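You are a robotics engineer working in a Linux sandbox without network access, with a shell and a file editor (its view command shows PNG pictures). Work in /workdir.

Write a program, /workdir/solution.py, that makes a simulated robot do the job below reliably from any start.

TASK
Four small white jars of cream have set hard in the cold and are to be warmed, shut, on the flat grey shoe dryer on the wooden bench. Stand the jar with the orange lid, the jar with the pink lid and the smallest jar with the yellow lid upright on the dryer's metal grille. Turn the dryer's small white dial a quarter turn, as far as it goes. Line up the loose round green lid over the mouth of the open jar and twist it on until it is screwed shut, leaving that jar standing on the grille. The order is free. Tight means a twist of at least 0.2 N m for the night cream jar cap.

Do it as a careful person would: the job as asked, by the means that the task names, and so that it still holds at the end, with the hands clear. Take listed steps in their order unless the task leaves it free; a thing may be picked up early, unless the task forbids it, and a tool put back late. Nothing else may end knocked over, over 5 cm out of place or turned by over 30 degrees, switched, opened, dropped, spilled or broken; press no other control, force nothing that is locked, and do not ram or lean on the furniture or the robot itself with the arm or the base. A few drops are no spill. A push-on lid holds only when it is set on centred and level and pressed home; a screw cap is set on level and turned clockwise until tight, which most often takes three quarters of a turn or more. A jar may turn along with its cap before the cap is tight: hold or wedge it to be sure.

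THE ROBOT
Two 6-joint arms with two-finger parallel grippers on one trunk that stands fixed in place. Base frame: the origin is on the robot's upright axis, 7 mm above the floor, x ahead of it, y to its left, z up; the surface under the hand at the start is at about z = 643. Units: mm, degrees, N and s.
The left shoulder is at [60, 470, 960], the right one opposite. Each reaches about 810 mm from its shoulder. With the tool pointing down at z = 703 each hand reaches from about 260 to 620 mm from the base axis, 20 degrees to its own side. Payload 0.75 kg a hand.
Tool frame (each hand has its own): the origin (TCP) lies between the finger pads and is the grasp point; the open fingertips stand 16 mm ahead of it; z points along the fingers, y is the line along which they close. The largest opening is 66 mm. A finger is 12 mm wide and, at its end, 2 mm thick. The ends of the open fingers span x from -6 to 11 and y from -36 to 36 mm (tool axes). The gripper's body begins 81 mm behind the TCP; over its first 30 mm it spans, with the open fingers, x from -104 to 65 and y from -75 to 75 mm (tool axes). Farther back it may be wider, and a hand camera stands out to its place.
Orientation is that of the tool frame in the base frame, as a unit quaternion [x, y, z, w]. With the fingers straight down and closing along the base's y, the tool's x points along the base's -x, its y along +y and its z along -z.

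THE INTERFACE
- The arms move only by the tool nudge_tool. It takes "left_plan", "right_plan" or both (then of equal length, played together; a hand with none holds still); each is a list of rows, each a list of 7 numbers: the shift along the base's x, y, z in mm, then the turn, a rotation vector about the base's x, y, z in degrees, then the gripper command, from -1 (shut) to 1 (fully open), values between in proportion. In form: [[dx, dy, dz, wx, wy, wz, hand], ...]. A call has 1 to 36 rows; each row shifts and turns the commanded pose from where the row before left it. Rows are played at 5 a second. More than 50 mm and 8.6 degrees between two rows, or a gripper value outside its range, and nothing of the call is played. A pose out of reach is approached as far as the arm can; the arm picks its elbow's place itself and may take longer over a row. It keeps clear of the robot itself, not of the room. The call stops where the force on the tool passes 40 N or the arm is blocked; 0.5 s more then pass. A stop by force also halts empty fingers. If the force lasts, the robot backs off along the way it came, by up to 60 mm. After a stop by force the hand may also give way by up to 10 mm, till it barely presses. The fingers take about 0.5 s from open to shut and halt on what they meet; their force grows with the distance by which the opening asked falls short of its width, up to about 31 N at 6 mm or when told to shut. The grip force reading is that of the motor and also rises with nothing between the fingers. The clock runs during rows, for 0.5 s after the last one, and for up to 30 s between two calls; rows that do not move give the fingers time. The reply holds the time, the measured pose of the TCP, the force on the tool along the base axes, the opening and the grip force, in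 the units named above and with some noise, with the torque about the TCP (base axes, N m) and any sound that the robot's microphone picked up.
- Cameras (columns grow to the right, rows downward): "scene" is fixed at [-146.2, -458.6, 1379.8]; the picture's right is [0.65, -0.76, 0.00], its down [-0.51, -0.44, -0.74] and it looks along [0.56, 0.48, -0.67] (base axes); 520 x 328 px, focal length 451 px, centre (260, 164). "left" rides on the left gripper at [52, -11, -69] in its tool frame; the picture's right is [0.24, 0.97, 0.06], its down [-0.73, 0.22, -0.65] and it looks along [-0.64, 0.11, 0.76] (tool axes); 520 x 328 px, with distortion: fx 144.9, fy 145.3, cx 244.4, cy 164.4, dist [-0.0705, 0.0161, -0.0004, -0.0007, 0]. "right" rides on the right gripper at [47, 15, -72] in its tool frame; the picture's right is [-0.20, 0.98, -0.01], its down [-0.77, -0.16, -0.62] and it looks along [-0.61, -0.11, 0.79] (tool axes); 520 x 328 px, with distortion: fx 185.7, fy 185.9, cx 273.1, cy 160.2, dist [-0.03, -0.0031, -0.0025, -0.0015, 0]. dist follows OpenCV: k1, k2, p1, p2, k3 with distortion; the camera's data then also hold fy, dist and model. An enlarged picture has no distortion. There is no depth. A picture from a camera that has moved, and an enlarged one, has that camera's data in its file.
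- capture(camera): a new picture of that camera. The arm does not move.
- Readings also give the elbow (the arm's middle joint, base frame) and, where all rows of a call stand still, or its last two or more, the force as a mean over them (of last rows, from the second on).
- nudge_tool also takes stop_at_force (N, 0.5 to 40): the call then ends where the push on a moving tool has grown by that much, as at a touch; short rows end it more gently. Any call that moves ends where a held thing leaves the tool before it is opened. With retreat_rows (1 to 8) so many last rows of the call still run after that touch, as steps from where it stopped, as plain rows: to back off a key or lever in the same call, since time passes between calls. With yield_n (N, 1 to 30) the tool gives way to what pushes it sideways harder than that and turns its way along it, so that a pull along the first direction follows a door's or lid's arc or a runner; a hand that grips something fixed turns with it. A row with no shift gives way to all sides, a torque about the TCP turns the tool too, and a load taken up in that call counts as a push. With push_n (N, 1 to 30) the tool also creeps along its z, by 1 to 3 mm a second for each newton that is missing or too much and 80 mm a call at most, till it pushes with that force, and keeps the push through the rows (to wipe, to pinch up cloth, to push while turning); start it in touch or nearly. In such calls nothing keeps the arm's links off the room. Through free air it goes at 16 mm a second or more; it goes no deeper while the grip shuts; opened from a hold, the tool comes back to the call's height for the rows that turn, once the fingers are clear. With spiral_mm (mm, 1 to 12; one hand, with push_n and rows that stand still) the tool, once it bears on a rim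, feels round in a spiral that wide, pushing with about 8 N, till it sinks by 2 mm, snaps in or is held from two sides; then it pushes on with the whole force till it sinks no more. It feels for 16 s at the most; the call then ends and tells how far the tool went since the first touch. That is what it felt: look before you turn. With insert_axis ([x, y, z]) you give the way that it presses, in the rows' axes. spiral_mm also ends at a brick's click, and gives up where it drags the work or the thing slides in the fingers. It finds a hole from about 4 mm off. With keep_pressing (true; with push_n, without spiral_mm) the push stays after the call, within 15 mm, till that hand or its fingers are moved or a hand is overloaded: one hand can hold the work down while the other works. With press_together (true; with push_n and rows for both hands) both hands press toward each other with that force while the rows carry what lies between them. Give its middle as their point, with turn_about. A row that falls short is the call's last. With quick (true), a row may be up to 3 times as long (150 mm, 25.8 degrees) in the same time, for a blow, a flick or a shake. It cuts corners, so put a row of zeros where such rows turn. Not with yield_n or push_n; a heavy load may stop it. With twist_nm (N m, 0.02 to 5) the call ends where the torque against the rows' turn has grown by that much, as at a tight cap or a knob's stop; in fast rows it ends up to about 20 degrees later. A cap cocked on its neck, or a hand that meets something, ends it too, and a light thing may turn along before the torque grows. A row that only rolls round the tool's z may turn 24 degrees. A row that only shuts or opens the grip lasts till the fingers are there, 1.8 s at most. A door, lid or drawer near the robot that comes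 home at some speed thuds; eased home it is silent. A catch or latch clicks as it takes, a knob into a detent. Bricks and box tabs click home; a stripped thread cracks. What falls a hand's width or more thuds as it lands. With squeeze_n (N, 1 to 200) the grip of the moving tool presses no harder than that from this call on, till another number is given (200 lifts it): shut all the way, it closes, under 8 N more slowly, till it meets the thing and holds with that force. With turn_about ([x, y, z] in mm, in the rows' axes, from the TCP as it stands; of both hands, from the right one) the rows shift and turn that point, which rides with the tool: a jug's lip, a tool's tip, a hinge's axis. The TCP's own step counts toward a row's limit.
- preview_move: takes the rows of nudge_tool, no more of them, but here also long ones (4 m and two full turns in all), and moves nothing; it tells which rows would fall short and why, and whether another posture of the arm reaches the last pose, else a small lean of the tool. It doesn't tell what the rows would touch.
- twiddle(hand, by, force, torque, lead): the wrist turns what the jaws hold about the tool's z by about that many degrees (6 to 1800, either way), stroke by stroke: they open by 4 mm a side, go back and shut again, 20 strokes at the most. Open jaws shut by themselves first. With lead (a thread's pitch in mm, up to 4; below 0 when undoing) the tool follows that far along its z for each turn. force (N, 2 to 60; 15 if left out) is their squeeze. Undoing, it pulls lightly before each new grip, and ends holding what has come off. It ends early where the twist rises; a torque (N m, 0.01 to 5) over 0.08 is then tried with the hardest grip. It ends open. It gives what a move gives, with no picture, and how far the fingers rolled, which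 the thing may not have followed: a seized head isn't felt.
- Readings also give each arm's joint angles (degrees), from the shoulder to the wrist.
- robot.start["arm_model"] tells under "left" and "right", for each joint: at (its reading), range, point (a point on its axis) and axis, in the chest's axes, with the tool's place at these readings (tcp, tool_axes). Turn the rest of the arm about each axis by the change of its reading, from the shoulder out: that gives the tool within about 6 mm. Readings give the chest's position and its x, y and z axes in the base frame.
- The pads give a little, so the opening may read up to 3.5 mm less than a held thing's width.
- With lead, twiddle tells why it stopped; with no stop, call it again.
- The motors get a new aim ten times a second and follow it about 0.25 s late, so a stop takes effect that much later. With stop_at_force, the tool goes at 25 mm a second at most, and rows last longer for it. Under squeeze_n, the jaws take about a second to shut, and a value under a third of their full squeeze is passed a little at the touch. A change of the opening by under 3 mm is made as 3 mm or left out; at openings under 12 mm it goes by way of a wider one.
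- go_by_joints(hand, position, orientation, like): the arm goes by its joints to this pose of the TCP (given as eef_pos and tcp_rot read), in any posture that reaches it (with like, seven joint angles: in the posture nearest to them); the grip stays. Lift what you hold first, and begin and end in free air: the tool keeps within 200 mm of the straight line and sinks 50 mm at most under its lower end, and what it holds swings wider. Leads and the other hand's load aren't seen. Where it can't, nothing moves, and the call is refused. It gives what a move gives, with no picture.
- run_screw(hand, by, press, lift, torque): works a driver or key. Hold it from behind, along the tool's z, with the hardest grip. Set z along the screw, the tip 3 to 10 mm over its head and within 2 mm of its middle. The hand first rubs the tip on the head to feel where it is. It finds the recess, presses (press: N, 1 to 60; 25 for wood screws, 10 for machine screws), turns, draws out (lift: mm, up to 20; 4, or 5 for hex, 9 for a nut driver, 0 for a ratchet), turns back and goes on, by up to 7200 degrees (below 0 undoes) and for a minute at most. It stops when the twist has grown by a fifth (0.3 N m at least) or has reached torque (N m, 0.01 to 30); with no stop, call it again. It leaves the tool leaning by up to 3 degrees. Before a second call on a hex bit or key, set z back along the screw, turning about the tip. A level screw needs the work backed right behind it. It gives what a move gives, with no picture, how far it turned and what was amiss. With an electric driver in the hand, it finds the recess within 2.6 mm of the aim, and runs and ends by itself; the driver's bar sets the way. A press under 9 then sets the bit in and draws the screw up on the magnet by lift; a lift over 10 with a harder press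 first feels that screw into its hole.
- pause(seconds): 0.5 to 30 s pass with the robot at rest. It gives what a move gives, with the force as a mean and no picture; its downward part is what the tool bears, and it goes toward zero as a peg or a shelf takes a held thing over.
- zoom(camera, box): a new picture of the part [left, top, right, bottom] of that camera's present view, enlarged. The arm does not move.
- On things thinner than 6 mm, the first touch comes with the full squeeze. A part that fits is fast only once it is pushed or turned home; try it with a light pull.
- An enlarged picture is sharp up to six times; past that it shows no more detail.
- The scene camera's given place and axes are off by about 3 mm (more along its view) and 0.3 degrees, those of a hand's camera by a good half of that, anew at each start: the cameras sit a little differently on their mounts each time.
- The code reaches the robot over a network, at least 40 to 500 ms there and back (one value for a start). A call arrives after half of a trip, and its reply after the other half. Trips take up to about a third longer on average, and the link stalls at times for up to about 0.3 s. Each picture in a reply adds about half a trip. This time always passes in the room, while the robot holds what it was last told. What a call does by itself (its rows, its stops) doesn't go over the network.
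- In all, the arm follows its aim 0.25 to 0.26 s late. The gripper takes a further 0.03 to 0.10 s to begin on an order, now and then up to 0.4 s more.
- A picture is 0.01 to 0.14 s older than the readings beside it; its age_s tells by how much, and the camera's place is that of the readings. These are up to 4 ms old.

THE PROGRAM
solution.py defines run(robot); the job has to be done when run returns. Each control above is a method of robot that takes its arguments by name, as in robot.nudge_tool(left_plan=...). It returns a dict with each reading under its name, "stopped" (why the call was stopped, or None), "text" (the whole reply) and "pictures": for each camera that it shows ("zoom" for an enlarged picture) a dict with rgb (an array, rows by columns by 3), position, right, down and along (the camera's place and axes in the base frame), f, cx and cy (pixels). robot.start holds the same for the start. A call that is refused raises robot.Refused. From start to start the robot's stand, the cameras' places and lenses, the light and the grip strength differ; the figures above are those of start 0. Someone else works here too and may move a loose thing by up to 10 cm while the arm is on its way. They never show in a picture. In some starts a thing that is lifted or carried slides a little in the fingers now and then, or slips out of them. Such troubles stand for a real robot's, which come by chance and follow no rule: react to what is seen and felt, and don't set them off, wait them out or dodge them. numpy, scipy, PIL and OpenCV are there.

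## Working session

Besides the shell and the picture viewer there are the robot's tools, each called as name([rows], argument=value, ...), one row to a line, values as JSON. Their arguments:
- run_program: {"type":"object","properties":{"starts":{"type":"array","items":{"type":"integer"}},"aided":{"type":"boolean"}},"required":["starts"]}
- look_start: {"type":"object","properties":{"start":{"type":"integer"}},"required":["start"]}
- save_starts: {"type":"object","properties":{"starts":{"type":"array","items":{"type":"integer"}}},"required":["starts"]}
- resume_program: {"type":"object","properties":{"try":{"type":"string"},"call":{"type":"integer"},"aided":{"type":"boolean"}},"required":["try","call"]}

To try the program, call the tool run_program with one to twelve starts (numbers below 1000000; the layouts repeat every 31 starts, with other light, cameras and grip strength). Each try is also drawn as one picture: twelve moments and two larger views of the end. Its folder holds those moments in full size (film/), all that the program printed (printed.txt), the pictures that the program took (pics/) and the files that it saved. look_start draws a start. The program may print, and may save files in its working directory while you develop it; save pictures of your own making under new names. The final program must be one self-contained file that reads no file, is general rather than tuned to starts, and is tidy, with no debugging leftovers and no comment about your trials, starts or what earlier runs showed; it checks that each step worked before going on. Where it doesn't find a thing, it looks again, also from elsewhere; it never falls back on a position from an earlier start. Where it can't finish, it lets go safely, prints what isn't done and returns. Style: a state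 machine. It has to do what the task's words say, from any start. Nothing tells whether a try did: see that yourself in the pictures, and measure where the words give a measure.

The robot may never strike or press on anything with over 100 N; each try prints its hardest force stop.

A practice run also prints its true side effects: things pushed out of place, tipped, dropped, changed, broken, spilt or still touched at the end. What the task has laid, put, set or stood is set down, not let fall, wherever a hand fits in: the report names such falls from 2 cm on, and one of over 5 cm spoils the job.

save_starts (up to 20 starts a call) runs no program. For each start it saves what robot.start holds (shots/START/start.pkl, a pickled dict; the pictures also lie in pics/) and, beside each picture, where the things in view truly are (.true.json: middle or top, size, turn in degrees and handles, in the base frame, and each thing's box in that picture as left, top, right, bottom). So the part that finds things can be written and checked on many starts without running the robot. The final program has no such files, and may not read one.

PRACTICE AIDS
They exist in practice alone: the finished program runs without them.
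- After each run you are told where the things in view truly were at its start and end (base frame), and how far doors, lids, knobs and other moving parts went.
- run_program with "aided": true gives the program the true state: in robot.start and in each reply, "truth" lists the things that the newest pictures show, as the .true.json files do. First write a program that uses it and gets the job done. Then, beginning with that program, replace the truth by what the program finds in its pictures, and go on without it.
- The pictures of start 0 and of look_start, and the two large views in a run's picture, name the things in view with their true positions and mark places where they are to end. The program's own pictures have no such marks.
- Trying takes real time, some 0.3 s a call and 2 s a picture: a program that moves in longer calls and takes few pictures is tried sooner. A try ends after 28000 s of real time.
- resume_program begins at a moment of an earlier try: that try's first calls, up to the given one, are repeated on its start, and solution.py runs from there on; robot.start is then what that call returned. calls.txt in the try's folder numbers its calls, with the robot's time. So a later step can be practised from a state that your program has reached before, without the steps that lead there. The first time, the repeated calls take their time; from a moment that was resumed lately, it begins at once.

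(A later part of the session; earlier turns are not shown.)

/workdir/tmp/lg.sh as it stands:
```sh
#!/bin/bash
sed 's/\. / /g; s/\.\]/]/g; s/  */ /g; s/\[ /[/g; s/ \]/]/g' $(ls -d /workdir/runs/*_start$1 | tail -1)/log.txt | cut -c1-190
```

```bash
cd /workdir && sed -n 1,330p src/c_job.py
```

```text
# ----------------------------------------------------------------------------------- job

Load = namedtuple("Load", "thing top axis origin")
Hold = namedtuple("Hold", "arm tilt anchor cost")
HAND = hand_points()
LEANS = (0, 8, 16, 20, 24, 28, 32, 36, 42, -10, -20, -30)
MOST_TRIES = 5
SCREW_STRETCH = 555.0  # from the shoulder to the wrist
LID_INSIDE = 26.0
ON_THREAD = 61.2  # height of the green lid's top where its thread begins
TIGHT = 0.2

SHUT_STEP = "screw the green lid on tight"
DIAL_STEP = "turn the dial as far as it goes"
JAR_STEPS = {f"stand {jar.name} on the grille": jar for jar in (ORANGE, YELLOW, PINK)}
STEPS = [SHUT_STEP, *JAR_STEPS, DIAL_STEP]


class State(Enum):
    SURVEY = auto()
    CHOOSE = auto()
    FIND_LID = auto()
    BRING_NEAR = auto()
    TAKE_LID = auto()
    SET_LID = auto()
    SCREW = auto()
    TIGHTEN = auto()
    UNSCREW = auto()
    PUT_BACK = auto()
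    TAKE_JAR = auto()
    STAND_JAR = auto()
    TURN_DIAL = auto()
    INSPECT = auto()
    RECOVER = auto()
    FINISH = auto()
    END = auto()


def stance(point, anchor, yaw, tilt=DOWN):
    """The pose of the hand that has its anchor (in the tool's frame) at the point."""
    R = rot([0, 0, yaw]) @ tilt
    return Pose(point - R @ anchor, R)


def backed_off(pose, distance):
    return pose.moved(-distance * pose.R[:, 2])


def yaw_of(pose):
    return heading(pose.R[:, 1]) - 90.0


def apart(a, b):
    return float(np.linalg.norm((a - b)[:2]))


class Job:
    """The state machine. Each state is a method that returns the next state."""

    def __init__(self, robot):
        self.robot = robot
        readings = dict(robot.start)
        self.arms = [Arm(robot, name, readings) for name in ("left", "right")]
        self.scene_lens = View(readings["pictures"]["scene"])
        self.dryer = None
        self.arm = None
        self.load = None
        self.places = {}
        self.home = None
        self.step = None
        self.done = set()
        self.tries = Counter()

    def run(self):
        state = State.SURVEY
        while state is not State.END:
            try:
                state = getattr(self, state.name.lower())()
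            except (Setback, self.robot.Refused) as trouble:
                print(f"{state.name}: {trouble}")
                self.tries[state] += 1
                state = self.after_setback(state)

    def after_setback(self, state):
        if state is State.FINISH:
            return State.END
        if state is State.SURVEY or state is State.RECOVER and self.load is not None:
            return state if self.tries[state] < MOST_TRIES else State.FINISH
        return State.CHOOSE if state is State.RECOVER else State.RECOVER

    # ------------------------------------------------------------------------ planning

    def cans(self, skip=None):
        """The things that stand about, as (top, radius)."""
        known = {DIAL_STEP: (self.dryer.apply(DIAL_TOP), DIAL_RADIUS)}
        known.update({thing: (top, thing.radius) for thing, top in self.places.items()})
        return [can for key, can in known.items() if key != skip]

    def shape(self):
        """Points on the working hand and on what it holds."""
        if self.load is None:
            return HAND
        thing, top, axis, _ = self.load
        return np.vstack([HAND, can_points(top, axis, thing.radius, thing.height)])

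    def plan(self, holds, spots, skip=None, roll=0.0, lead=45.0):
        """The arm and pose that best bring a hold's anchor to a spot, clear of the room.

        Spots are (point, cost). Roll is the wanted yaw against the arm's heading, lead the way of approach.
        """
        options = []
        for hold, (spot, cost), turn in itertools.product(holds, spots, np.arange(-150.0, 151.0, 10.0)):
            pose = stance(spot, hold.anchor, hold.arm.azimuth(spot) + turn, hold.tilt)
            options.append((hold.cost + cost + 0.05 * abs(turn - roll) + hold.arm.strain(pose), hold.arm, pose))
        least, best = math.inf, None
        for cost, arm, pose in sorted(options, key=lambda option: option[0]):
            if cost >= least:
                break
            ends = [pose, backed_off(pose, lead)]
            gap = clearances(ends, HAND, self.dryer, self.cans(skip)).min()
            cost += 2.5 * max(18.0 - gap, 0.0) if gap > 0.0 else math.inf
            if cost < least:
                cost += max(arm.cramp(end) for end in ends)
            if cost < least:
                least, best = cost, (arm, pose)
        if best is None:
            raise Setback("there is no clear way to bring a hand there")
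        return best

    def plan_over(self, arms, spots, anchors, leans=LEANS, goals=(), **options):
        """Like plan, for an empty hand that leans as little as lets it reach one of the goals afterwards.

        The earlier anchors are preferred.
        """
        holds = []
        for arm, lean, (rank, anchor) in itertools.product(arms, leans, enumerate(anchors)):
            tilt = rot([0, -lean, 0]) @ DOWN
            onward = min((0.5 * cost + arm.strain(stance(goal + UP * 100.0, anchor, arm.azimuth(goal), tilt))
                          for goal, cost in goals), default=0.0)
            holds.append(Hold(arm, tilt, anchor, 0.5 * abs(lean) + 4.0 * (arm is not self.arm) + 25.0 * rank + onward))
        return self.plan(holds, spots, **options)

    def free_spots(self, near, pull, skip=None):
        """Places on the grille with room round them; pull is the cost of each mm away from near."""
        spots = self.dryer.apply(lattice(np.arange(-100.0, 101.0, 20.0), SLAT_V[1:-2] + 10.0, [0.0]))
        room = np.min([np.linalg.norm((spots - top)[:, :2], axis=1) - radius for top, radius in self.cans(skip)], 0)
        return [(spot, pull * apart(spot, near) + 0.1 * max(apart(spot, self.dryer.p) - 70.0, 0.0) + 0.5 * max(70.0 - gap, 0.0))
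                for spot, gap in zip(spots, room) if gap > 45.0]

    def upright(self):
        """The hand's tilt at which its load is upright, and the load's foot in the tool's frame."""
        thing, top, axis, _ = self.load
        return rot(swing(DOWN @ axis, UP)) @ DOWN, top - axis * thing.height

    # -------------------------------------------------------------------------- moving

    def travel(self, goal):
        """Bring the working hand to a pose, over everything in its way but no higher than needed."""
        arm, start, shape = self.arm, self.arm.pose(), self.shape()
        ways = []
        for height in np.arange(min(start.p[2], goal.p[2]), 1050.0, 10.0):
            high = [pose.moved(UP * max(height - pose.p[2], 0.0)) for pose in (start, goal)]
            first, last = arm.chain.inverse(arm.as_read(high[0]), arm.joints()), arm.posture(high[1])
            if first is not None and last is not None:
                ways.append((clearances(arm.arc(first, last)[1], shape, self.dryer, self.cans()).min(), high, last))
                if ways[-1][0] > 20.0:
                    break
        gap, high, last = max(ways, key=lambda way: way[0], default=(0.0, None, None))
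        if gap < 5.0:
            raise Setback("there is no clear way across")
        if high[0].p[2] > start.p[2]:
            arm.glide(high[0], step=15.0)
            arm.settle(high[0], 5.0)
        arm.sweep(last)
        arm.settle(high[1], 4.0)
        if high[1].p[2] > goal.p[2]:
            arm.glide(goal, step=15.0)
        arm.settle(goal, 2.0)

    def park(self, arm, nth=0):
        """Draw an arm back to where it hides least of the bench from the scene camera."""
        eye = self.scene_lens.pose.p
        sights = self.dryer.apply(lattice([-200, -100, 0, 100, 200, 300], [-120, 0, 100], [0])) - eye
        sights /= np.linalg.norm(sights, axis=1, keepdims=True)
        inward = -np.sign(arm.chain.shoulder[1])
        options = []
        for azimuth in inward * np.array([-25.0, 0.0, 30.0, 60.0, 90.0]):
            pose = stance(arm.chain.shoulder + rot([0, 0, azimuth]) @ [230.0, 0.0, 30.0], np.zeros(3), azimuth)
            joints = arm.chain.links(arm.posture(pose))[0]
            corners = np.vstack([joints[[1, 2, 4]], pose.p]) - eye
            body = np.vstack([np.linspace(a, b, 8) for a, b in zip(corners, corners[1:])])
            misses = np.linalg.norm(np.cross(body[:, None], sights), axis=-1).min(0)
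            options.append(((130.0 - misses).clip(0).sum() + 0.1 * abs(azimuth), pose))
        self.arm = arm
        self.travel(sorted(options, key=lambda option: option[0])[nth][1])
        self.arm = None

    def use(self, arm):
        """Make this the working arm, with the other one out of its way."""
        if self.arm not in (None, arm):
            self.park(self.arm)
        self.arm = arm
        if arm.cast is None:
            self.calibrate()

    def grip(self, thing, arms, **options):
        """Close the fingers round the top of a thing."""
        grasp = self.hover(thing, arms, (10.5,) if thing is LID else (19.0, 10.0), **options)
        self.arm.glide(grasp, step=6.0)
        self.arm.settle(grasp, 1.5, tries=3)
        if not -6.5 < self.arm.set_opening(0.0, squeeze_n=200) - 2 * thing.radius < 2.0:
            raise Setback(f"the fingers have not got {thing.name}")

    def lift(self, thing):
        """Take up the gripped thing as the load."""
        hand, top = self.arm.pose(), self.places.pop(thing)
        self.load = Load(thing, hand.local(top) * [1, 0, 1], UP @ hand.R, top - UP * thing.height)
        self.arm.glide(hand.moved(UP * 20.0), step=8.0)
        self.check_load()

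    def carry(self, thing, arms, spots):
        """Take a thing and stand it on one of the spots."""
        self.grip(thing, arms, goals=spots)
        self.lift(thing)
        self.stand(spots)

    def stand(self, spots):
        """Set the load down, upright, on one of the spots, and see that it stands there."""
        arm, thing = self.arm, self.load.thing
        tilt, foot = self.upright()
        pose = self.plan([Hold(arm, tilt, foot, 0.0)], [(spot + UP * 10.0, cost) for spot, cost in spots], lead=25.0)[1]
        spot, yaw = pose.apply(foot) - UP * 10.0, heading((pose.R @ tilt.T)[:, 0])
        self.travel(pose.moved(UP * 15.0))
        self.register()
        self.check_load()
        tilt, foot = self.upright()
        arm.settle(stance(spot + UP * 8.0, foot, yaw, tilt), 1.5)
        arm.lower(12.0, 30.0)
        top = arm.pose().apply(self.load.top)
        self.let_go()
        top = self.measure(thing, top, 14.0)
        if top is None:
            raise Setback(f"{thing.name} is not seen where it was set down")
        self.places[thing] = top

    def let_go(self):
        self.load = None
        self.arm.set_opening(FULL_OPENING)
        self.arm.glide(backed_off(self.arm.pose(), 45.0), step=12.0)

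    # ------------------------------------------------------------------------- looking

    def read_scene(self):
        """Note where the scene camera shows the dryer and the things whose places are not known."""
        lens = self.scene_lens
        px = lens.project(self.dryer.apply(lattice([-260, 380], [-190, 170], [BENCH, 60])), lens.pose)
        view = zoom_on(self.robot, "scene", px, lens)
        prior = np.array([30.0, 30.0, 30.0, 0.1, 0.1, 10.0])
        fit = view and search_grille(view, self.dryer.inv() @ view.pose, np.zeros(3), prior, 0.0, 90.0)
        if not fit:
            return False
        camera = fit[0].moved([0.0, -SLAT_PITCH * miscount(view, fit[0]), 0.0])
        seen = view.pose @ camera.inv()
        if all(arm.cast is None for arm in self.arms):
            self.dryer = Pose(seen.p, rot([0, 0, heading(seen.R[:, 0])]))
        self.note_things(view, self.dryer @ camera, colour_cast(view, camera))
        return True

    def standing_places(self, thing):
        """Where the top of the thing can be, and how unlikely each place is."""
        places = lattice(np.arange(-300.0, 421.0, 3.0), np.arange(-240.0, 201.0, 3.0), [0.0])
        on_dryer = (np.abs(places[:, 0] - 35.0) < 185.0) & (np.abs(places[:, 1]) < 160.0)
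        places[:, 2] = np.where(on_dryer, 0.0, BENCH) + thing.height
        possible = ~on_dryer | (places[:, 0] < 150.0 - 0.8 * thing.radius)
        doubt = 0.25 * (on_dryer == (thing in JAR_STEPS.values()))
        return self.dryer.apply(places[possible]), doubt[possible]

    def note_things(self, view, camera, cast):
        """Note the rough places of the missing things that a view shows."""
        sightings = []
        for thing in self.missing():
            finder = spot_mouth if thing is OPEN_JAR else spot_lid
            top, score = finder(view, camera, cast, thing, *self.standing_places(thing))
            sightings.append((score - 0.15 * (thing is SHUT_JAR), top, thing))
        for score, top, thing in sorted(sightings, key=lambda sighting: -sighting[0]):
            if score > 0.3 and thing in self.missing() and all(apart(top, other) > 35.0 for other in self.places.values()):
                self.places[thing] = top

    def missing(self):
        """The things that may be about but are neither held nor known to be somewhere."""
        known = {*self.places, self.load and self.load.thing}
        if SHUT_JAR in known:
            known |= {LID, OPEN_JAR}
        if known & {LID, OPEN_JAR}:
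            known.add(SHUT_JAR)
        return [thing for thing in (*JAR_STEPS.values(), LID, OPEN_JAR, SHUT_JAR) if thing not in known]

    def search(self, thing):
        """Look for a thing as long as it is missing: with the scene camera, then from over the bench."""
        if thing in self.missing():
            self.read_scene()
        lookouts = [(300, -70, BENCH), (-200, -70, BENCH), (0, -60, 0), (320, 60, BENCH), (-200, 70, BENCH), (0, 70, 0)]
        for lookout in self.dryer.apply(lookouts):
            if thing not in self.missing():
                break
            try:
                arm, pose = self.plan_over([self.arm] if self.load else self.arms, [(lookout, 0.0)],
                                           [(-40.0, 0.0, 190.0)], lead=0.0)
            except Setback:
                continue
            self.use(arm)
            self.travel(pose)
            self.note_things(arm.capture(), arm.camera(), arm.cast)

    def find(self, thing):
        """The rough place of a thing's top."""
        self.search(thing)
        if thing not in self.places:
            raise Setback(f"{thing.name} is not to be seen")
        return self.places[thing]

    def calibrate(self):
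        """Learn how the working hand's camera sits and where the hand truly is, over the grille."""
        arm = self.arm
        spots = [(self.dryer.apply([u, v, 0.0]), 0.1 * math.hypot(u, v + 20)) for u in (-60, 0, 60) for v in (-70, -20)]
        for roll in (0.0, 50.0, -50.0, 100.0):
            self.travel(self.plan_over([arm], spots, [(-42.0, 0.0, 110.0)], roll=roll, lead=0.0)[1])
            view = arm.zoom(arm.pose().apply(lattice([-14, 20], [-48, 48], [-8, 22])))
```

```bash
cd /workdir && sed -n 331,640p src/c_job.py; cat src/x_dev.py
```

```text
            mount = view and fit_mount(view, arm.read_pose().inv() @ view.pose, float(arm.read("width")))
            if not mount:
                continue
            arm.mount, view, hand = mount, arm.capture(), self.dryer.inv() @ arm.pose()
            fit = search_grille(view, hand @ mount, hand.p, np.array([20.0] * 3 + [4.0] * 3), 8.0, 40.0)
            if fit and fit[1] > 80 and fit[2] > 4:
                arm.cast = colour_cast(view, fit[0])
                cameras = [self.dryer @ fit[0].moved([0.0, SLAT_PITCH * slats, 0.0]) for slats in range(-2, 3)]
                arm.correct(max(cameras, key=lambda camera: self.agreement(view, camera)) @ mount.inv())
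                return
        raise Setback("the hand's camera does not make out the fingers and the grille")

    def agreement(self, view, camera):
        """How well a pose of the hand's camera agrees with its readings and with the lids in its view."""
        scores = [spot_lid(view, camera, self.arm.cast, thing, cube(top, 3.0), 0.0)[1]
                  for thing, top in self.places.items() if thing is not OPEN_JAR]
        hand = camera @ self.arm.mount.inv()
        return sum(score for score in scores if score > 0.3) - (apart(hand.p, self.arm.read_pose().p) / 22.0) ** 2

    def register(self):
        """Bring the hand's true pose up to date, if it is over the grille."""
        arm, hand = self.arm, self.dryer.inv() @ self.arm.pose()
        if abs(hand.p[0]) > 230.0:
            return
        view, prior = arm.capture(), np.array([2.0] * 3 + [0.5] * 3)
        guess = hand @ arm.mount
        for rough in (lambda: guess, lambda: place_slats(view, coarse_grille(view, guess, hand.p, 4.0), 8.0)):
            fit = fit_grille(view, rough(), hand.p, prior)
            seen = fit and fit[1] > 50 and fit[0] @ arm.mount.inv()
            if seen and np.linalg.norm(seen.p - hand.p) < 8.0:
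                arm.correct(self.dryer @ seen)
                return

    def measure(self, thing, top, reach):
        """The exact top of an upright thing that is within reach of the given one; None if it isn't."""
        arm = self.arm
        view = arm.zoom(top + lattice(*[[-thing.radius - reach, thing.radius + reach]] * 2, [-20.0, 5.0]))
        if view is None:
            return None
        span = np.arange(-reach, reach + 0.1, 2.0)
        finder, fitter = (spot_mouth, fit_mouth) if thing is OPEN_JAR else (spot_lid, fit_lid)
        rough, score = finder(view, arm.camera(), arm.cast, thing, top + lattice(span, span, [0.0]), 0.0)
        fit = fitter(view, arm.camera(), thing, rough, UP, 4.5, 2.0) if score > 0.2 else None
        return fit[0] if fit and abs(fit[0][2] - top[2]) < 9.0 else None

    def hover(self, thing, arms, depths, **options):
        """Line the open hand up just short of a thing. Returns the pose with the fingertips at one of the depths."""
        spare = UP * max(10.0 - thing.height + depths[0], 0.0)
        for _ in range(4):
            top = self.find(thing)
            anchors = [FINGERTIP - UP * depth for depth in depths]
            arm, pose = self.plan_over(arms, [(top + spare, 0.0)], anchors, skip=thing, **options)
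            self.use(arm)
            pose = pose.moved(-spare)
            depth = FINGERTIP[2] - pose.local(top)[2]
            self.travel(backed_off(pose, 62.0))
            self.register()
            seen = self.measure(thing, top, 30.0)
            if seen is not None and apart(seen, top) < 8.0:
                arm.settle(backed_off(pose.moved(seen - top), depth + 12.0), 1.5)
                seen = self.measure(thing, seen, 8.0)
                if seen is not None:
                    self.places[thing], pose = seen, pose.moved(seen - top)
                    arm.settle(backed_off(pose, depth + 6.0))
                    return pose
            if seen is not None:
                self.places[thing] = seen
            else:
                del self.places[thing]
                arm.glide(backed_off(pose, 110.0))
                self.note_things(arm.capture(), arm.camera(), arm.cast)
        raise Setback(f"{thing.name} is not where it seemed to be")

    def check_load(self):
        """Make sure that the load is still in the fingers, and see how it sits there."""
        arm, hand, (thing, top, axis, origin) = self.arm, self.arm.pose(), self.load
        if arm.read("width") < 2 * thing.radius - 12.0:
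            self.load = None
            raise Setback(f"{thing.name} has slipped out")
        if thing is OPEN_JAR:
            return
        view = arm.zoom(hand.apply(cube(top, thing.radius + 10.0)))
        fit = view and fit_lid(view, arm.camera(), thing, hand.apply(top), hand.R @ axis, 9.0, 10.0)
        if fit:
            tilted = np.linalg.norm(swing(axis, fit[1] @ hand.R)) > 3.0
            self.load = Load(thing, hand.local(fit[0]), fit[1] @ hand.R if tilted else axis, origin)

    def on_grille(self, thing):
        u, v, z = self.dryer.local(self.places[thing])
        return abs(u) < 140.0 - thing.radius and abs(v) < 150.0 - thing.radius and abs(z - thing.height) < 6.0

    def lid_height(self):
        return self.dryer.local(self.places[SHUT_JAR])[2]

    # -------------------------------------------------------------------------- states

    def survey(self):
        view = View(self.robot.capture(camera="scene")["pictures"]["scene"])
        self.dryer = spot_dryer(view) or Pose([600.0, 0.0, GRILLE_HEIGHT], rot([0, 0, -90.0]))
        for arm in self.arms:
            self.park(arm, self.tries[State.SURVEY])
        if not self.read_scene():
            raise Setback("the dryer is not to be seen")
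        return State.CHOOSE

    def choose(self):
        open_steps = [step for step in STEPS if step not in self.done and self.tries[step] < MOST_TRIES]
        if not open_steps:
            return State.INSPECT
        self.step = open_steps[0]
        self.tries[self.step] += 1
        return {SHUT_STEP: State.FIND_LID, DIAL_STEP: State.TURN_DIAL}.get(self.step, State.TAKE_JAR)

    def find_lid(self):
        """See whether the green lid lies loose or already sits on its jar."""
        self.search(LID)
        return State.TIGHTEN if SHUT_JAR in self.places else State.BRING_NEAR

    def bring_near(self):
        """Move the open jar and its lid, if need be, to where one hand can stand upright over both."""
        lid = self.find(LID)
        arm = min(self.arms, key=lambda arm: apart(arm.chain.shoulder, lid))
        self.use(arm)

        def too_far(point):
            return arm.stretch(stance(np.r_[point[:2], self.dryer.p[2] + 70.0], np.zeros(3), 0.0)) - SCREW_STRETCH

        for thing in (OPEN_JAR, LID):
            top = self.find(thing)
            if too_far(top) > 0.0 or not self.on_grille(thing):
                spots = [(spot, cost + 2.0 * max(too_far(spot) + 20.0, 0.0)) for spot, cost in self.free_spots(top, 0.3, thing)]
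                self.grip(thing, self.arms, goals=spots)
                if thing is OPEN_JAR and self.home is None:
                    self.home = self.places[thing]
                self.lift(thing)
                self.stand(spots)
        self.use(arm)
        return State.TAKE_LID

    def take_lid(self):
        self.grip(LID, [self.arm], leans=(0,))
        self.lift(LID)
        return State.SET_LID

    def set_lid(self):
        """Hook the slanted lid behind the jar's neck, which centres the jar in it, and level it."""
        arm = self.arm
        mouth = self.find(OPEN_JAR)
        yaw = arm.azimuth(mouth) + 90.0
        side = rot([0, 0, yaw])[:, 1]

        def hooked(slant, out, up):
            tilt, foot = self.upright()
            level = stance(mouth, foot, yaw, tilt)
            return level.moved(out * side + up * UP, slant * np.cross(UP, side), mouth + LID_INSIDE * side)

        R = hooked(10.0, 0.0, 0.0).R
        self.travel(Pose(mouth - R @ [25.0, -72.0, 70.0], R))
        self.register()
        mouth = self.measure(OPEN_JAR, self.places.pop(OPEN_JAR), 30.0)
        if mouth is None:
            raise Setback("the open jar is not where it was")
        self.places[OPEN_JAR] = mouth
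        self.check_load()
        arm.glide(hooked(22.0, 8.0, 18.0))
        arm.settle(hooked(22.0, 8.0, 6.0), 1.5)
        self.register()
        arm.settle(hooked(22.0, 8.0, -6.0), 1.2)
        for waypoint in ((22.0, -5.0, -6.0), (15.0, -6.0, -5.5), (8.0, -7.0, -5.0), (3.0, -8.0, -4.5), (0.0, -8.0, -4.5)):
            arm.glide(hooked(*waypoint), step=2.0, turn_step=2.0)
        for force in (5.0, 10.0):
            arm.bear(force)
        self.register()
        self.check_load()
        if self.dryer.local(arm.pose().apply(self.load.top))[2] > ON_THREAD + 2.3:
            raise Setback("the lid has not gone over the neck")
        return State.SCREW

    def turn_lid(self, turn):
        """Roll the gripped lid clockwise, bearing on it lightly so that the jar stays."""
        arm, start = self.arm, self.arm.pose()
        for _ in range(8):
            arm.bear(12.0 if start.p[2] - arm.pose().p[2] < 6.0 else 6.0, turn / 8)
        arm.bear(0.0)

    def screw(self):
        del self.places[OPEN_JAR]
        self.places[SHUT_JAR], self.load = self.arm.pose().apply(self.load.top), None
        self.turn_lid(240.0)
        self.let_go()
        return State.TIGHTEN

    def tighten(self):
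        """Hold the jar down with the fingertips on its lid, and twist until the jar itself slips round."""
        pose = self.hover(SHUT_JAR, self.arms, (0.0,), leans=(0,), roll=150.0)
        if self.lid_height() > ON_THREAD + 2.0:
            return State.UNSCREW
        arm, twists = self.arm, []
        arm.set_opening(46.0)
        arm.settle(pose.moved(UP * 2.0), 1.2)
        arm.bear(10.0)
        posture = arm.joints()
        for force in (20.0, 30.0):
            arm.bear(force, hold=posture)
        while len(twists) < 12 or len(twists) < 20 and np.median(twists[-7:]) < TIGHT + 0.07:
            arm.bear(32.0, 15.0, posture)
            twists.append(arm.twist())
        for force in (0.0, -5.0):
            arm.bear(force)
        self.places[SHUT_JAR] = arm.pose().apply(FINGERTIP)
        arm.glide(arm.pose().moved(UP * 12.0), step=6.0)
        self.let_go()
        self.register()
        self.places[SHUT_JAR] = self.measure(SHUT_JAR, self.places.pop(SHUT_JAR), 14.0)
        twist = float(np.median(twists[-7:]))
        print(f"the lid took a twist of {twist:.2f} N m")
        if twist < TIGHT + 0.05:
            raise Setback("the lid is not surely tight")
        return State.PUT_BACK

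    def unscrew(self):
        """Take a lid that sits too high off the jar again."""
        top = self.places[LID] = self.places.pop(SHUT_JAR)
        self.grip(LID, [self.arm], leans=(0,), roll=-120.0)
        self.turn_lid(-210.0)
        self.lift(LID)
        self.places[OPEN_JAR] = np.r_[top[:2], self.dryer.p[2] + OPEN_JAR.height]
        return State.SET_LID

    def put_back(self):
        """Return the shut jar to where it was taken from, and see that it is on the grille."""
        top = self.places[SHUT_JAR]
        home = top if self.home is None else self.home
        if apart(top, home) > 35.0 or not self.on_grille(SHUT_JAR):
            self.carry(SHUT_JAR, self.arms, self.free_spots(home, 2.0, SHUT_JAR))
        self.done.add(self.step)
        return State.CHOOSE

    def take_jar(self):
        jar = JAR_STEPS[self.step]
        self.grip(jar, self.arms, goals=self.free_spots(self.find(jar), 0.05, jar))
        self.lift(jar)
        return State.STAND_JAR

    def stand_jar(self):
        jar = self.load.thing
        self.stand(self.free_spots(self.load.origin, 0.05))
        if not self.on_grille(jar):
            raise Setback(f"{jar.name} does not stand on the grille")
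        self.done.add(self.step)
        return State.CHOOSE

    def turn_dial(self):
        top = self.dryer.apply(DIAL_TOP)
        anchor = FINGERTIP - 11.0 * UP
        arm, pose = self.plan_over(self.arms, [(top, 0.0)], [anchor], leans=(0,), skip=DIAL_STEP, roll=60.0)
        self.use(arm)
        self.travel(backed_off(pose, 45.0))
        self.register()
        top, angle = self.read_dial(top)
        pose = stance(top, anchor, yaw_of(pose))
        arm.settle(backed_off(pose, 18.0))
        arm.settle(pose, 1.2, tries=4)
        width = arm.set_opening(0.0, squeeze_n=14)
        if abs(width - 2 * DIAL_RADIUS) > 6.0:
            raise Setback("the fingers have not got the dial")
        top = arm.pose().apply(anchor)
        turns = np.arange(3.0, 90.0 - angle + 16.0, 3.0)
        arm.follow(arm.line([stance(top, anchor, yaw_of(pose) - turn) for turn in turns]), twist_nm=0.2)
        self.let_go()
        self.travel(backed_off(pose, 45.0))
        angle = self.read_dial(top)[1]
        print(f"the dial stands at {angle:.0f} degrees")
        if angle < 84.0:
            raise Setback("the dial has not gone all the way")
        self.done.add(self.step)
        return State.CHOOSE

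    def inspect(self):
        return State.FINISH

    def recover(self):
        """Empty the hand: what it holds goes back to where it was taken from, or onto the grille."""
        if self.load is not None:
            self.check_load()
            origin = self.load.origin
            self.stand([(origin, 20.0 * self.tries[State.RECOVER] - 30.0), *self.free_spots(origin, 0.05)])
        elif self.arm is not None:
            self.let_go()
        return State.CHOOSE

    def finish(self):
        for step in STEPS:
            if step not in self.done:
                print(f"Not done: {step}")
        if self.load is not None:
            self.arm.lower(8.0, 200.0)
            self.let_go()
        if self.arm is not None:
            self.park(self.arm)
        return State.END


def run(robot):
    Job(robot).run()


import pickle, time, os
np.set_printoptions(precision=1,suppress=True,linewidth=250)
LOG=open('log.txt','w'); DATA=[]; JOB=None
_print=print
def log(*a): _print(*a,file=LOG,flush=True)
def print(*a): _print(*a); log('>>',*a)
NAMES={PINK:'face cream jar cap',ORANGE:'chest rub jar cap',YELLOW:'lip balm jar cap',LID:'night cream jar cap',SHUT_JAR:'night cream jar cap',OPEN_JAR:'night cream jar'}
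TRUTH={}; STATE=[None]
def upd(r):
    for t in r.get('truth') or []: TRUTH[t['name']]=t
def true_dryer():
    g=TRUTH['shoe dryer grille']; return Pose(g['top'],rot([0,0,g['yaw']]))
def true_top(thing):
    t=TRUTH.get(NAMES[thing])
    if t is None or 'shoe dryer grille' not in TRUTH: return None
    return JOB.dryer.apply(true_dryer().local(np.array(t['centre'])+UP*(27 if thing is OPEN_JAR else 6.25)))
def err(thing,p):
    t=true_top(thing)
    return None if t is None or p is None else (p-t)@JOB.dryer.R
def short(thing): return thing.name.split()[-2]+('J' if thing is SHUT_JAR else '')
class Proxy:
    def __init__(s,r): s.r=r; s.start=r.start; s.Refused=r.Refused; s.n=0; s.t=0; upd(r.start)
    def __getattr__(s,k):
        def f(**a):
            out=getattr(s.r,k)(**a); s.n+=1; s.t=out.get('t',s.t); upd(out)
            if out.get('stopped'): log('   STOP call',s.n,out['stopped'][:150])
            return out
        return f
def hook(cls,name,after):
    old=getattr(cls,name) if cls else globals()[name]
    def f(*a,**k):
        r=old(*a,**k); after(r,*a,**k); return r
    setattr(cls,name,f) if cls else globals().__setitem__(name,f)
def rel():
    j,c=TRUTH.get('night cream jar'),TRUTH.get('night cream jar cap')
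    if not(j and c): return ''
    D=true_dryer(); return f"jar {D.local(j['centre']).round()[:2]} cap {D.local(c['centre']).round()} t{c['tilt']} rel {int((j['yaw']-c['yaw'])%360)}"
for st in State:
    if hasattr(Job,st.name.lower()) and st is not State.CHOOSE:
        def mk(st,old):
            def f(self):
                STATE[0]=st; snapshot(self,st); log('==',st.name,'call',self.robot.n,'t',self.robot.t,'cpu',round(time.process_time())); return old(self)
            return f
        setattr(Job,st.name.lower(),mk(st,getattr(Job,st.name.lower())))
hook(Job,'measure',lambda r,s,th,top,reach: log('  measure',short(th),None if r is None else s.dryer.local(r),'err',err(th,r)))
hook(Job,'note_things',lambda r,s,*a: log('  noted',*[f'{short(t)}{s.dryer.local(p).round()[:2]}e{None if err(t,p) is None else int(np.linalg.norm(err(t,p)))}' for t,p in s.places.items()]))
hook(Job,'plan',lambda r,s,*a,**k: log('  plan',r[0].name,s.dryer.local(r[1].p).round(),'lean',round(math.degrees(math.acos(-r[1].R[2,2].clip(-1,1)))),'q',r[0].posture(r[1]).round(),'gap',clearances([r[1]],HAND,s.dryer,s.cans(k.get('skip')))[0].round()))
hook(Job,'check_load',lambda r,s: log('  load',s.load.top,s.load.axis*57,'w',s.arm.read('width'),'err',err(s.load.thing,s.arm.pose().apply(s.load.top))))
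hook(Arm,'bear',lambda r,s,f,turn=0,hold=None: log('  bear',round(f),JOB.dryer.local(s.pose().apply(FINGERTIP)).round(),'F',s.read('force').round(),'tw %.2f'%s.twist(),'' if hold is None else (s.joints()-hold)[[0,3,4]],rel()))
hook(None,'fit_lid',lambda r,v,c,th,*a: keep('held' if a[3]>5 else 'lid',v,c,th.name,JOB.dryer.local(a[0]),a[1]@JOB.dryer.R,JOB.arm.cast,r and JOB.dryer.local(r[0])) or (r is None or r[2]<.65) and log('   fit_lid weak',short(th),r and r[2]))
hook(Arm,'glide',lambda r,s,t,**k: STATE[0] is State.SET_LID and k.get('step')==2 and log('  hook miss',s.pose().p-t.p,'F',s.read('force').round(),rel()))
hook(Arm,'set_opening',lambda r,s,o,**k: o==0 and log('  shut',r,'grip',s.read('grip_force')))
_correct=Arm.correct
def correct(s,pose):
    p=s.pose(); log('  correct',pose.p-p.p,rotvec(pose.R@p.R.T)); _correct(s,pose)
Arm.correct=correct
def keep(tag,view,camera,*more):
    D=JOB.dryer.inv(); c=D@camera
    DATA.append(dict(tag=tag,pic=dict(rgb=view.rgb,position=c.p,right=c.R[:,0],down=c.R[:,1],along=c.R[:,2],f=view.f[0],fy=view.f[1],cx=view.centre[0],cy=view.centre[1],dist=view.dist),more=more,truth=dict(TRUTH)))
if 'spot_mouth' not in globals():
    def spot_mouth(view,camera,cast,thing,tops,doubt):
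        keep('spot',view,camera,cast); return true_top(thing),1.0
    def fit_mouth(view,camera,thing,top,*a): return true_top(thing),UP,1.0
if not hasattr(Job,'read_dial'):
    def read_dial(s,top):
        v=s.arm.zoom(cube(top,32.)); keep('dial',v,s.arm.camera()); d=TRUTH['shoe dryer dial']
        log('  dial',d['now'],'tw',s.arm.twist()); return s.dryer.apply(DIAL_TOP),d['now']
    Job.read_dial=read_dial
hook(Job,'agreement',lambda r,s,v,c: (keep('calib',v,c,r,s.dryer.local(s.arm.read_pose().p)),log('  agree %.2f'%r,(c@s.arm.mount.inv()).p-s.arm.read_pose().p)) if r>-1.5 else 0)
RAW=[]
hook(Arm,'play',lambda r,s,*a,**k: r or RAW.append((s.name,STATE[0].name,s.aim.p,s.aim.R,s.joints(),s.read('force'),s.read('moment'))))
SNAP={'raw':RAW}; RESUME=None
def snapshot(j,st):
    P=lambda p: p and (p.p,p.R)
    SNAP[j.robot.n,st.name]=pickle.dumps(dict(dryer=P(j.dryer),arm=j.arm and j.arm.name,load=j.load and (j.load.thing.name,*j.load[1:]),places={t.name:p for t,p in j.places.items()},
      plain={k:v for k,v in vars(j).items() if k not in('robot','arms','scene_lens','dryer','arm','load','places','tries')},tries={k:v for k,v in j.tries.items() if isinstance(k,str)},
      arms=[dict(aim=P(a.aim),mount=P(a.mount),**{k:getattr(a,k) for k in('lag','trim','opening','shift_error','turn_error','cast')}) for a in j.arms]))
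def restore(robot):
    global JOB
    d,key=RESUME; S=pickle.load(open(f'/workdir/runs/{d}/snap.pkl','rb')); z=pickle.loads(S[key]); TRUTH.update({**S['truth0'],**TRUTH})
    robot.start={**S['start'],**{k:v for k,v in robot.start.items() if k!='pictures'}}; robot.n=key[0]; j=JOB=Job(robot); T={t.name:t for t in NAMES}
    vars(j).update(z['plain']); j.tries.update(z['tries']); j.dryer=Pose(*z['dryer']); j.arm={a.name:a for a in j.arms}.get(z['arm'])
    j.load=z['load'] and Load(T[z['load'][0]],*z['load'][1:]); j.places={T[n]:p for n,p in z['places'].items()}
    for a,v in zip(j.arms,z['arms']): vars(a).update(v); a.aim=Pose(*v['aim']); a.mount=Pose(*v['mount'])
    j.survey=lambda: State[key[1]]
def run(robot):
    global JOB
    if RESUME: restore(Proxy(robot))
    else: JOB=Job(Proxy(robot))
    SNAP['start']=dict(JOB.robot.start); SNAP['truth0']=dict(TRUTH)
    try: JOB.run()
    finally:
        log('end call',JOB.robot.n,'t',JOB.robot.t,'cpu',round(time.process_time()),rel()); pickle.dump(DATA,open('data.pkl','wb')); pickle.dump(SNAP,open('snap.pkl','wb'))
```

```bash
cd /workdir && ls runs | tail -12; bash tmp/lg.sh 20 | cut -c1-170 | head -150
```

```text
018_start2
019_start0
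019_start2
020_start0
020_start10
020_start5
020_start6
021_start10
021_start13
021_start18
021_start20
021_start36
== SURVEY call 0 t 0 cpu 0
 noted open[-80 -95]e0 green[90 -96]e1 pink[291 -123]e490 yellow[-201 153]e532
== FIND_LID call 13 t 13.7 cpu 1
== BRING_NEAR call 13 t 13.7 cpu 1
 plan right [18 -58 110] lean 0 q [26 38 82 -0 61 -0] gap 57.0
 plan right [41 -31 110] lean 0 q [22 41 76 -0 63 -54] gap 87.0
 agree -0.80 [-19.6 -1.9 2.9]
 agree 0.39 [0.4 -1.6 2.9]
 agree -0.86 [20.4 -1.2 2.9]
 correct [0.4 -1.6 2.9] [2.2 2.1 -4.9]
== TAKE_LID call 22 t 22.0 cpu 1
 plan right [90 -93 26] lean 0 q [20 39 101 -4 39 20] gap 10.0
 correct [0.1 -0.5 -1.4] [-0.3 -0.2 -0.7]
 measure green [89.9 -95.4 12.5] err [-0.4 -0.8 0.2]
 measure green [89.8 -95.7 11] err [-0.5 -1.1 -1.2]
 shut 54.8 grip 24.5
 load [3.1 0.1 5] [-3.4 1.4 -56.9] w 54.8 err [-0.3 -0.9 -1.3]
== SET_LID call 33 t 34.0 cpu 2
 correct [1.2 -1.1 1.4] [-0.1 0.8 0.1]
 measure open [-79.7 -94.6 54] err [0 0 0]
 load [0.3 -1.7 6.6] [-6.2 -2.3 -56.6] w 54.8 err [-1.7 -0.9 -2]
 correct [2.7 -1.1 -0.3] [0.7 0.4 0.3]
 hook miss [-1.2 -0.6 0.8] F [-12 -9 3] jar [-81 -94] cap [-77 -95 65] t25 rel 228
 hook miss [1.1 -0.1 0] F [-12 -9 3] jar [-82 -92] cap [-79 -91 63] t18 rel 228
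 hook miss [1.2 -1.5 -1.1] F [-12 -10 2] jar [-81 -92] cap [-80 -90 60] t11 rel 228
 hook miss [-0 -1 0.2] F [-13 -11 4] jar [-82 -92] cap [-82 -91 60] t7 rel 229
 hook miss [0.2 -0.5 0.5] F [-14 -12 4] jar [-82 -92] cap [-83 -91 59] t6 rel 230
 bear 5 [-82 -88 52] F [-2 -2 4] tw 0.06 jar [-83 -92] cap [-84 -91 59] t6 rel 229
 bear 10 [-81 -89 51] F [-11 -9 8] tw -0.13 jar [-83 -92] cap [-83 -92 57] t5 rel 229
 correct [-3 1.1 1.3] [-0.5 -0.3 0.1]
 load [0.3 -1.8 6.7] [-6.2 -2.3 -56.6] w 54.8 err [-2.4 -0.8 -1.8]
== SCREW call 54 t 55.6 cpu 2
 bear 12 [-82 -93 50] F [-0 -2 10] tw -0.01 jar [-83 -94] cap [-83 -94 55] t2 rel 255
 bear 12 [-81 -94 50] F [-1 -4 9] tw 0.02 jar [-82 -95] cap [-81 -94 55] t3 rel 285
 bear 12 [-79 -96 50] F [5 2 14] tw 0.15 jar [-81 -97] cap [-80 -96 56] t4 rel 314
 bear 12 [-81 -97 50] F [-7 -8 11] tw 0.12 jar [-83 -98] cap [-81 -97 55] t4 rel 341
 bear 12 [-83 -99 48] F [-2 -4 11] tw -0.04 jar [-84 -99] cap [-83 -99 54] t1 rel 12
 bear 12 [-85 -99 47] F [-4 -5 12] tw 0.12 jar [-86 -100] cap [-86 -99 53] t1 rel 39
 bear 12 [-87 -98 48] F [9 6 13] tw 0.09 jar [-87 -100] cap [-88 -97 54] t3 rel 66
 bear 12 [-87 -96 48] F [5 4 12] tw 0.01 jar [-88 -97] cap [-88 -95 54] t5 rel 94
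 bear 0 [-87 -96 48] F [-11 -8 4] tw 0.03 jar [-88 -98] cap [-88 -95 54] t5 rel 94
== TIGHTEN call 65 t 73.5 cpu 2
 plan right [-85 -96 77] lean 0 q [40 45 77 -4 58 -151] gap 61.0
 correct [-1.5 0.1 -0.8] [-0 -0.3 0.4]
 measure greenJ [-88.8 -99.7 56.3] err [-1 -2.2 -1.9]
 plan right [-88 -103 72] lean 0 q [40 45 77 -4 57 -151] gap 56.0
 correct [-0.5 0.1 -0.3] [-0.3 -0.1 -0.1]
 measure greenJ [-87.9 -98.4 56.9] err [-0.1 -0.9 -1.4]
 measure greenJ [-87.8 -99.3 57.5] err [-0.1 -1.8 -0.8]
 bear 10 [-86 -100 57] F [11 7 11] tw -0.10 jar [-88 -97] cap [-88 -97 52] t0 rel 94
 bear 20 [-86 -100 57] F [-2 -3 12] tw -0.10 [0 -0.1 -0.1] jar [-88 -97] cap [-88 -98 52] t0 rel 94
 bear 30 [-86 -101 57] F [11 9 24] tw -0.09 [0 -0.1 -0.2] jar [-88 -98] cap [-88 -98 52] t0 rel 94
 bear 32 [-86 -101 57] F [17 13 29] tw -0.08 [0.2 -0.1 -0.4] jar [-88 -98] cap [-88 -98 52] t0 rel 108
 bear 32 [-87 -102 57] F [5 5 27] tw 0.12 [0.2 0 -0.4] jar [-87 -99] cap [-87 -99 52] t0 rel 122
 bear 32 [-88 -105 57] F [4 6 30] tw 0.17 [0.6 -0.1 -0.2] jar [-86 -100] cap [-86 -100 52] t0 rel 126
 bear 32 [-88 -106 56] F [9 14 30] tw 0.25 [0.7 -0.1 -0.4] jar [-85 -101] cap [-85 -101 52] t0 rel 128
 bear 32 [-87 -106 56] F [13 17 31] tw 0.23 [0.7 -0.1 -0.4] jar [-83 -102] cap [-83 -102 52] t0 rel 131
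 bear 32 [-84 -106 57] F [-3 1 30] tw 0.20 [0.5 -0.4 -0.3] jar [-80 -103] cap [-80 -103 52] t0 rel 131
 bear 32 [-82 -106 56] F [-1 3 33] tw 0.18 [0.4 -0.7 -0.1] jar [-77 -104] cap [-77 -104 52] t0 rel 131
 bear 32 [-81 -106 57] F [-1 0 34] tw 0.29 [0.1 -0.5 -0] jar [-76 -106] cap [-76 -106 52] t0 rel 132
 bear 32 [-81 -107 57] F [7 6 33] tw 0.26 [0.1 -0.6 0.1] jar [-77 -108] cap [-77 -108 52] t0 rel 133
 bear 32 [-82 -109 57] F [-4 -3 34] tw 0.12 [0.3 -0.6 0.5] jar [-78 -111] cap [-78 -111 52] t1 rel 133
 bear 32 [-84 -111 57] F [-8 -5 33] tw 0.20 [0.4 -0.4 0.4] jar [-81 -114] cap [-81 -114 52] t1 rel 133
 bear 32 [-87 -112 57] F [-14 -10 31] tw 0.12 [0.5 0 0.5] jar [-85 -116] cap [-85 -116 52] t1 rel 134
 bear 32 [-89 -113 57] F [-10 -3 32] tw 0.08 [0.6 0.1 0.7] jar [-89 -116] cap [-89 -116 52] t1 rel 133
 bear 32 [-91 -112 57] F [-12 -4 32] tw 0.17 [0.6 0.2 0.6] jar [-91 -116] cap [-91 -116 52] t1 rel 133
 bear 32 [-92 -111 57] F [-6 1 32] tw 0.22 [0.7 0.2 0.2] jar [-94 -114] cap [-94 -114 52] t1 rel 133
 bear 32 [-92 -109 57] F [-7 2 31] tw 0.05 [0.6 -0.1 0.2] jar [-96 -112] cap [-96 -111 52] t1 rel 133
 bear 32 [-91 -107 57] F [1 9 30] tw 0.17 [0.4 -0.1 0] jar [-96 -109] cap [-96 -109 52] t1 rel 133
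 bear 32 [-90 -106 57] F [-6 -0 31] tw 0.21 [0.2 0.1 0.1] jar [-95 -106] cap [-95 -106 52] t0 rel 133
 bear 32 [-89 -104 57] F [-7 -3 33] tw 0.16 [0.2 -0.4 0.4] jar [-95 -103] cap [-95 -103 52] t0 rel 133
 bear 32 [-89 -103 57] F [-3 1 33] tw 0.30 [0.1 -0.2 0.3] jar [-94 -101] cap [-94 -101 52] t0 rel 133
 bear 0 [-89 -103 57] F [-0 3 16] tw 0.10 jar [-94 -100] cap [-94 -100 52] t0 rel 133
 bear -5 [-88 -98 57] F [-3 -2 2] tw 0.05 jar [-94 -98] cap [-94 -98 52] t0 rel 133
 correct [0.5 -0.2 0.3] [0.1 0.3 -0.1]
 measure greenJ [-91.7 -100.6 56] err [2 -2.2 -2.3]
>> the lid took a twist of 0.17 N m
>> TIGHTEN: the lid is not surely tight
== RECOVER call 111 t 139.1 cpu 3
== FIND_LID call 113 t 142.7 cpu 3
== TIGHTEN call 113 t 142.7 cpu 3
 plan right [-91 -104 72] lean 0 q [41 45 77 -4 57 -151] gap 56.0
 correct [-0.6 0.4 -0.1] [-0.1 -0.4 0.1]
 measure greenJ [-94.1 -99.3 55.5] err [-0.4 -0.9 -2.7]
 measure greenJ [-94.2 -99.8 57.3] err [-0.4 -1.4 -1]
 bear 10 [-93 -101 57] F [8 7 1] tw 0.11 jar [-94 -98] cap [-94 -98 52] t0 rel 133
 bear 20 [-93 -101 57] F [8 6 11] tw -0.03 [0 0 -0.3] jar [-94 -98] cap [-94 -98 52] t0 rel 133
 bear 30 [-93 -101 57] F [16 12 21] tw -0.12 [-0 0.1 -0.5] jar [-94 -98] cap [-94 -98 52] t0 rel 133
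 bear 32 [-94 -106 57] F [13 13 29] tw 0.17 [0.3 0.5 -0.4] jar [-94 -100] cap [-94 -100 52] t0 rel 133
 bear 32 [-96 -110 57] F [4 9 30] tw 0.25 [0.9 0.3 -0.2] jar [-95 -101] cap [-95 -101 52] t1 rel 133
 bear 32 [-97 -109 57] F [0 8 30] tw 0.16 [0.9 0.3 -0.7] jar [-93 -101] cap [-94 -100 52] t0 rel 133
 bear 32 [-95 -109 57] F [1 11 29] tw 0.21 [0.9 -0.1 -0.8] jar [-90 -101] cap [-90 -101 52] t0 rel 133
 bear 32 [-93 -108 57] F [9 19 30] tw 0.19 [0.7 -0.3 -0.6] jar [-86 -103] cap [-86 -103 52] t0 rel 134
 bear 32 [-88 -106 57] F [2 7 31] tw 0.28 [0.2 -0.4 -0.6] jar [-80 -103] cap [-80 -103 52] t0 rel 133
 bear 32 [-85 -106 57] F [-7 -2 31] tw 0.21 [-0 -0.7 -0.3] jar [-77 -105] cap [-77 -105 52] t0 rel 134
 bear 32 [-83 -108 57] F [-1 1 32] tw 0.23 [-0 -0.9 0.2] jar [-75 -109] cap [-75 -109 52] t0 rel 134
 bear 32 [-84 -110 57] F [-9 -8 34] tw 0.15 [-0.1 -0.6 0.6] jar [-77 -113] cap [-77 -113 52] t0 rel 133
 bear 32 [-86 -112 57] F [-3 -3 39] tw 0.21 [-0 -0.2 0.6] jar [-79 -116] cap [-79 -116 52] t1 rel 133
 bear 32 [-88 -114 57] F [-3 -2 37] tw 0.23 [0.3 -0.2 0.6] jar [-83 -120] cap [-84 -120 52] t1 rel 134
 bear 32 [-91 -115 57] F [-12 -8 29] tw 0.13 [0.5 -0 0.5] jar [-88 -121] cap [-89 -121 52] t2 rel 133
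 bear 32 [-94 -115 57] F [-8 -3 31] tw 0.12 [0.6 0 0.7] jar [-93 -122] cap [-94 -121 52] t2 rel 133
 bear 32 [-96 -114 57] F [-10 -3 30] tw 0.10 [0.6 0.2 0.4] jar [-98 -121] cap [-98 -120 52] t1 rel 134
 bear 32 [-97 -113 57] F [-5 3 32] tw 0.16 [0.6 0.2 0.5] jar [-101 -119] cap [-101 -119 52] t1 rel 134
 bear 32 [-98 -113 57] F [-12 -3 31] tw 0.05 [0.6 0.2 0.3] jar [-104 -117] cap [-104 -117 52] t1 rel 134
 bear 32 [-99 -112 57] F [-14 -3 32] tw 0.17 [0.6 0.3 0.1] jar [-106 -115] cap [-105 -115 52] t1 rel 133
 bear 32 [-98 -110 57] F [-11 -2 32] tw 0.08 [0.5 0.3 0.1] jar [-106 -111] cap [-106 -111 52] t1 rel 133
 bear 32 [-97 -108 57] F [1 10 31] tw 0.04 [0.3 0.1 0.3] jar [-105 -107] cap [-105 -107 52] t1 rel 133
 bear 32 [-95 -105 57] F [1 6 32] tw 0.15 [0 0.1 0.1] jar [-103 -102] cap [-103 -102 52] t0 rel 133
 bear 0 [-94 -105 57] F [-9 -4 16] tw -0.04 jar [-103 -102] cap [-102 -102 52] t0 rel 133
 bear -5 [-91 -99 59] F [-13 -10 3] tw -0.09 jar [-100 -98] cap [-100 -98 52] t0 rel 134
 correct [0.5 -0.7 0] [0.1 0.3 -0.1]
 measure greenJ [-98.9 -98.8 54.1] err [0.8 -0.5 -4.1]
>> the lid took a twist of 0.10 N m
>> TIGHTEN: the lid is not surely tight
== RECOVER call 159 t 209.6 cpu 3
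== FIND_LID call 161 t 213.0 cpu 3
== TIGHTEN call 161 t 213.0 cpu 3
 plan right [-98 -102 70] lean 0 q [41 46 75 -4 58 -151] gap 54.0
 correct [-0.2 0.9 0.1] [-0.3 -0 0.1]
 measure greenJ [-100.1 -98.9 55.2] err [-0.3 -0.6 -3]
 measure greenJ [-100.2 -99 56.6] err [-0.5 -0.7 -1.7]
 bear 10 [-100 -99 57] F [-2 -2 7] tw -0.02 jar [-100 -98] cap [-100 -98 52] t0 rel 134
 bear 20 [-100 -99 57] F [6 6 16] tw -0.05 [0 -0.1 -0.2] jar [-100 -98] cap [-100 -98 52] t0 rel 134
 bear 30 [-100 -99 57] F [7 7 24] tw -0.09 [0 -0.1 -0.2] jar [-100 -98] cap [-100 -98 52] t0 rel 134
 bear 32 [-100 -99 57] F [7 8 28] tw 0.22 [0.1 -0.1 -0.2] jar [-99 -98] cap [-99 -98 52] t0 rel 133
 bear 32 [-100 -100 57] F [14 14 32] tw 0.25 [0.3 -0.3 -0.3] jar [-99 -99] cap [-100 -99 52] t0 rel 133
 bear 32 [-99 -101 57] F [14 13 30] tw 0.24 [0.3 -0.4 -0.8] jar [-99 -100] cap [-99 -100 52] t0 rel 133
 bear 32 [-98 -101 57] F [-8 -5 27] tw 0.14 [0.2 -0.5 -0.4] jar [-97 -100] cap [-97 -100 52] t0 rel 134
 bear 32 [-97 -102 57] F [14 13 33] tw 0.23 [0.3 -0.4 -0.5] jar [-97 -101] cap [-97 -101 52] t0 rel 133
 STOP call 181 stopped in row 3 (right hand): the force on the tool passed its limit at 40 N (the readings are from after the stop); the commanded pose is now the me
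>> TIGHTEN: stopped in row 3 (right hand): the force on the tool passed its limit at 40 N (the readings are from after the stop); the commanded pose is now the measured o
== RECOVER call 181 t 244.4 cpu 3
== FIND_LID call 183 t 247.7 cpu 3
== TIGHTEN call 183 t 247.7 cpu 3
 plan right [-100 -102 73] lean 0 q [41 46 75 -3 58 -152] gap 57.0
 correct [-0.1 0.5 0.5] [0.1 -0.1 0]
 measure greenJ [-99.6 -95.8 53.2] err [0.1 -1.5 -5.1]
 measure greenJ [-100.5 -95.8 57.4] err [-0.8 -1.5 -0.9]
 bear 10 [-100 -95 58] F [-3 -3 8] tw 0.02 jar [-100 -94] cap [-100 -94 52] t0 rel 134
 bear 20 [-100 -95 57] F [8 7 16] tw -0.06 [-0 -0 -0] jar [-100 -94] cap [-100 -94 52] t0 rel 134
 bear 30 [-100 -95 57] F [16 15 23] tw -0.10 [-0 0 -0.4] jar [-99 -94] cap [-99 -94 52] t0 rel 134
 bear 32 [-99 -98 57] F [9 10 28] tw 0.15 [0.2 -0.1 0.2] jar [-99 -97] cap [-99 -97 52] t0 rel 133
 bear 32 [-99 -99 57] F [9 10 31] tw 0.29 [0.4 -0.2 -0.3] jar [-99 -98] cap [-99 -98 52] t0 rel 133
 bear 32 [-98 -98 57] F [7 8 31] tw 0.21 [0.5 -0.9 -0.9] jar [-98 -97] cap [-98 -97 52] t0 rel 133
 bear 32 [-95 -97 58] F [14 13 32] tw 0.17 [0.3 -1.3 -1] jar [-95 -95] cap [-95 -95 52] t0 rel 134
 bear 32 [-91 -97 57] F [6 3 31] tw 0.33 [-0.1 -1.2 -1.2] jar [-91 -96] cap [-91 -96 52] t0 rel 134
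 bear 32 [-89 -99 58] F [4 1 30] tw 0.23 [-0 -1.4 -0.8] jar [-89 -97] cap [-89 -97 52] t0 rel 133
 bear 32 [-88 -102 57] F [-1 -5 32] tw 0.29 [0.1 -1.7 -0.2] jar [-88 -100] cap [-88 -100 52] t0 rel 134
 bear 32 [-89 -105 57] F [-13 -14 32] tw 0.23 [0.2 -1.4 0.4] jar [-89 -103] cap [-89 -103 52] t0 rel 134
 bear 32 [-92 -108 57] F [-5 -7 37] tw 0.21 [0.6 -1.4 0.5] jar [-91 -106] cap [-92 -106 52] t1 rel 133
```

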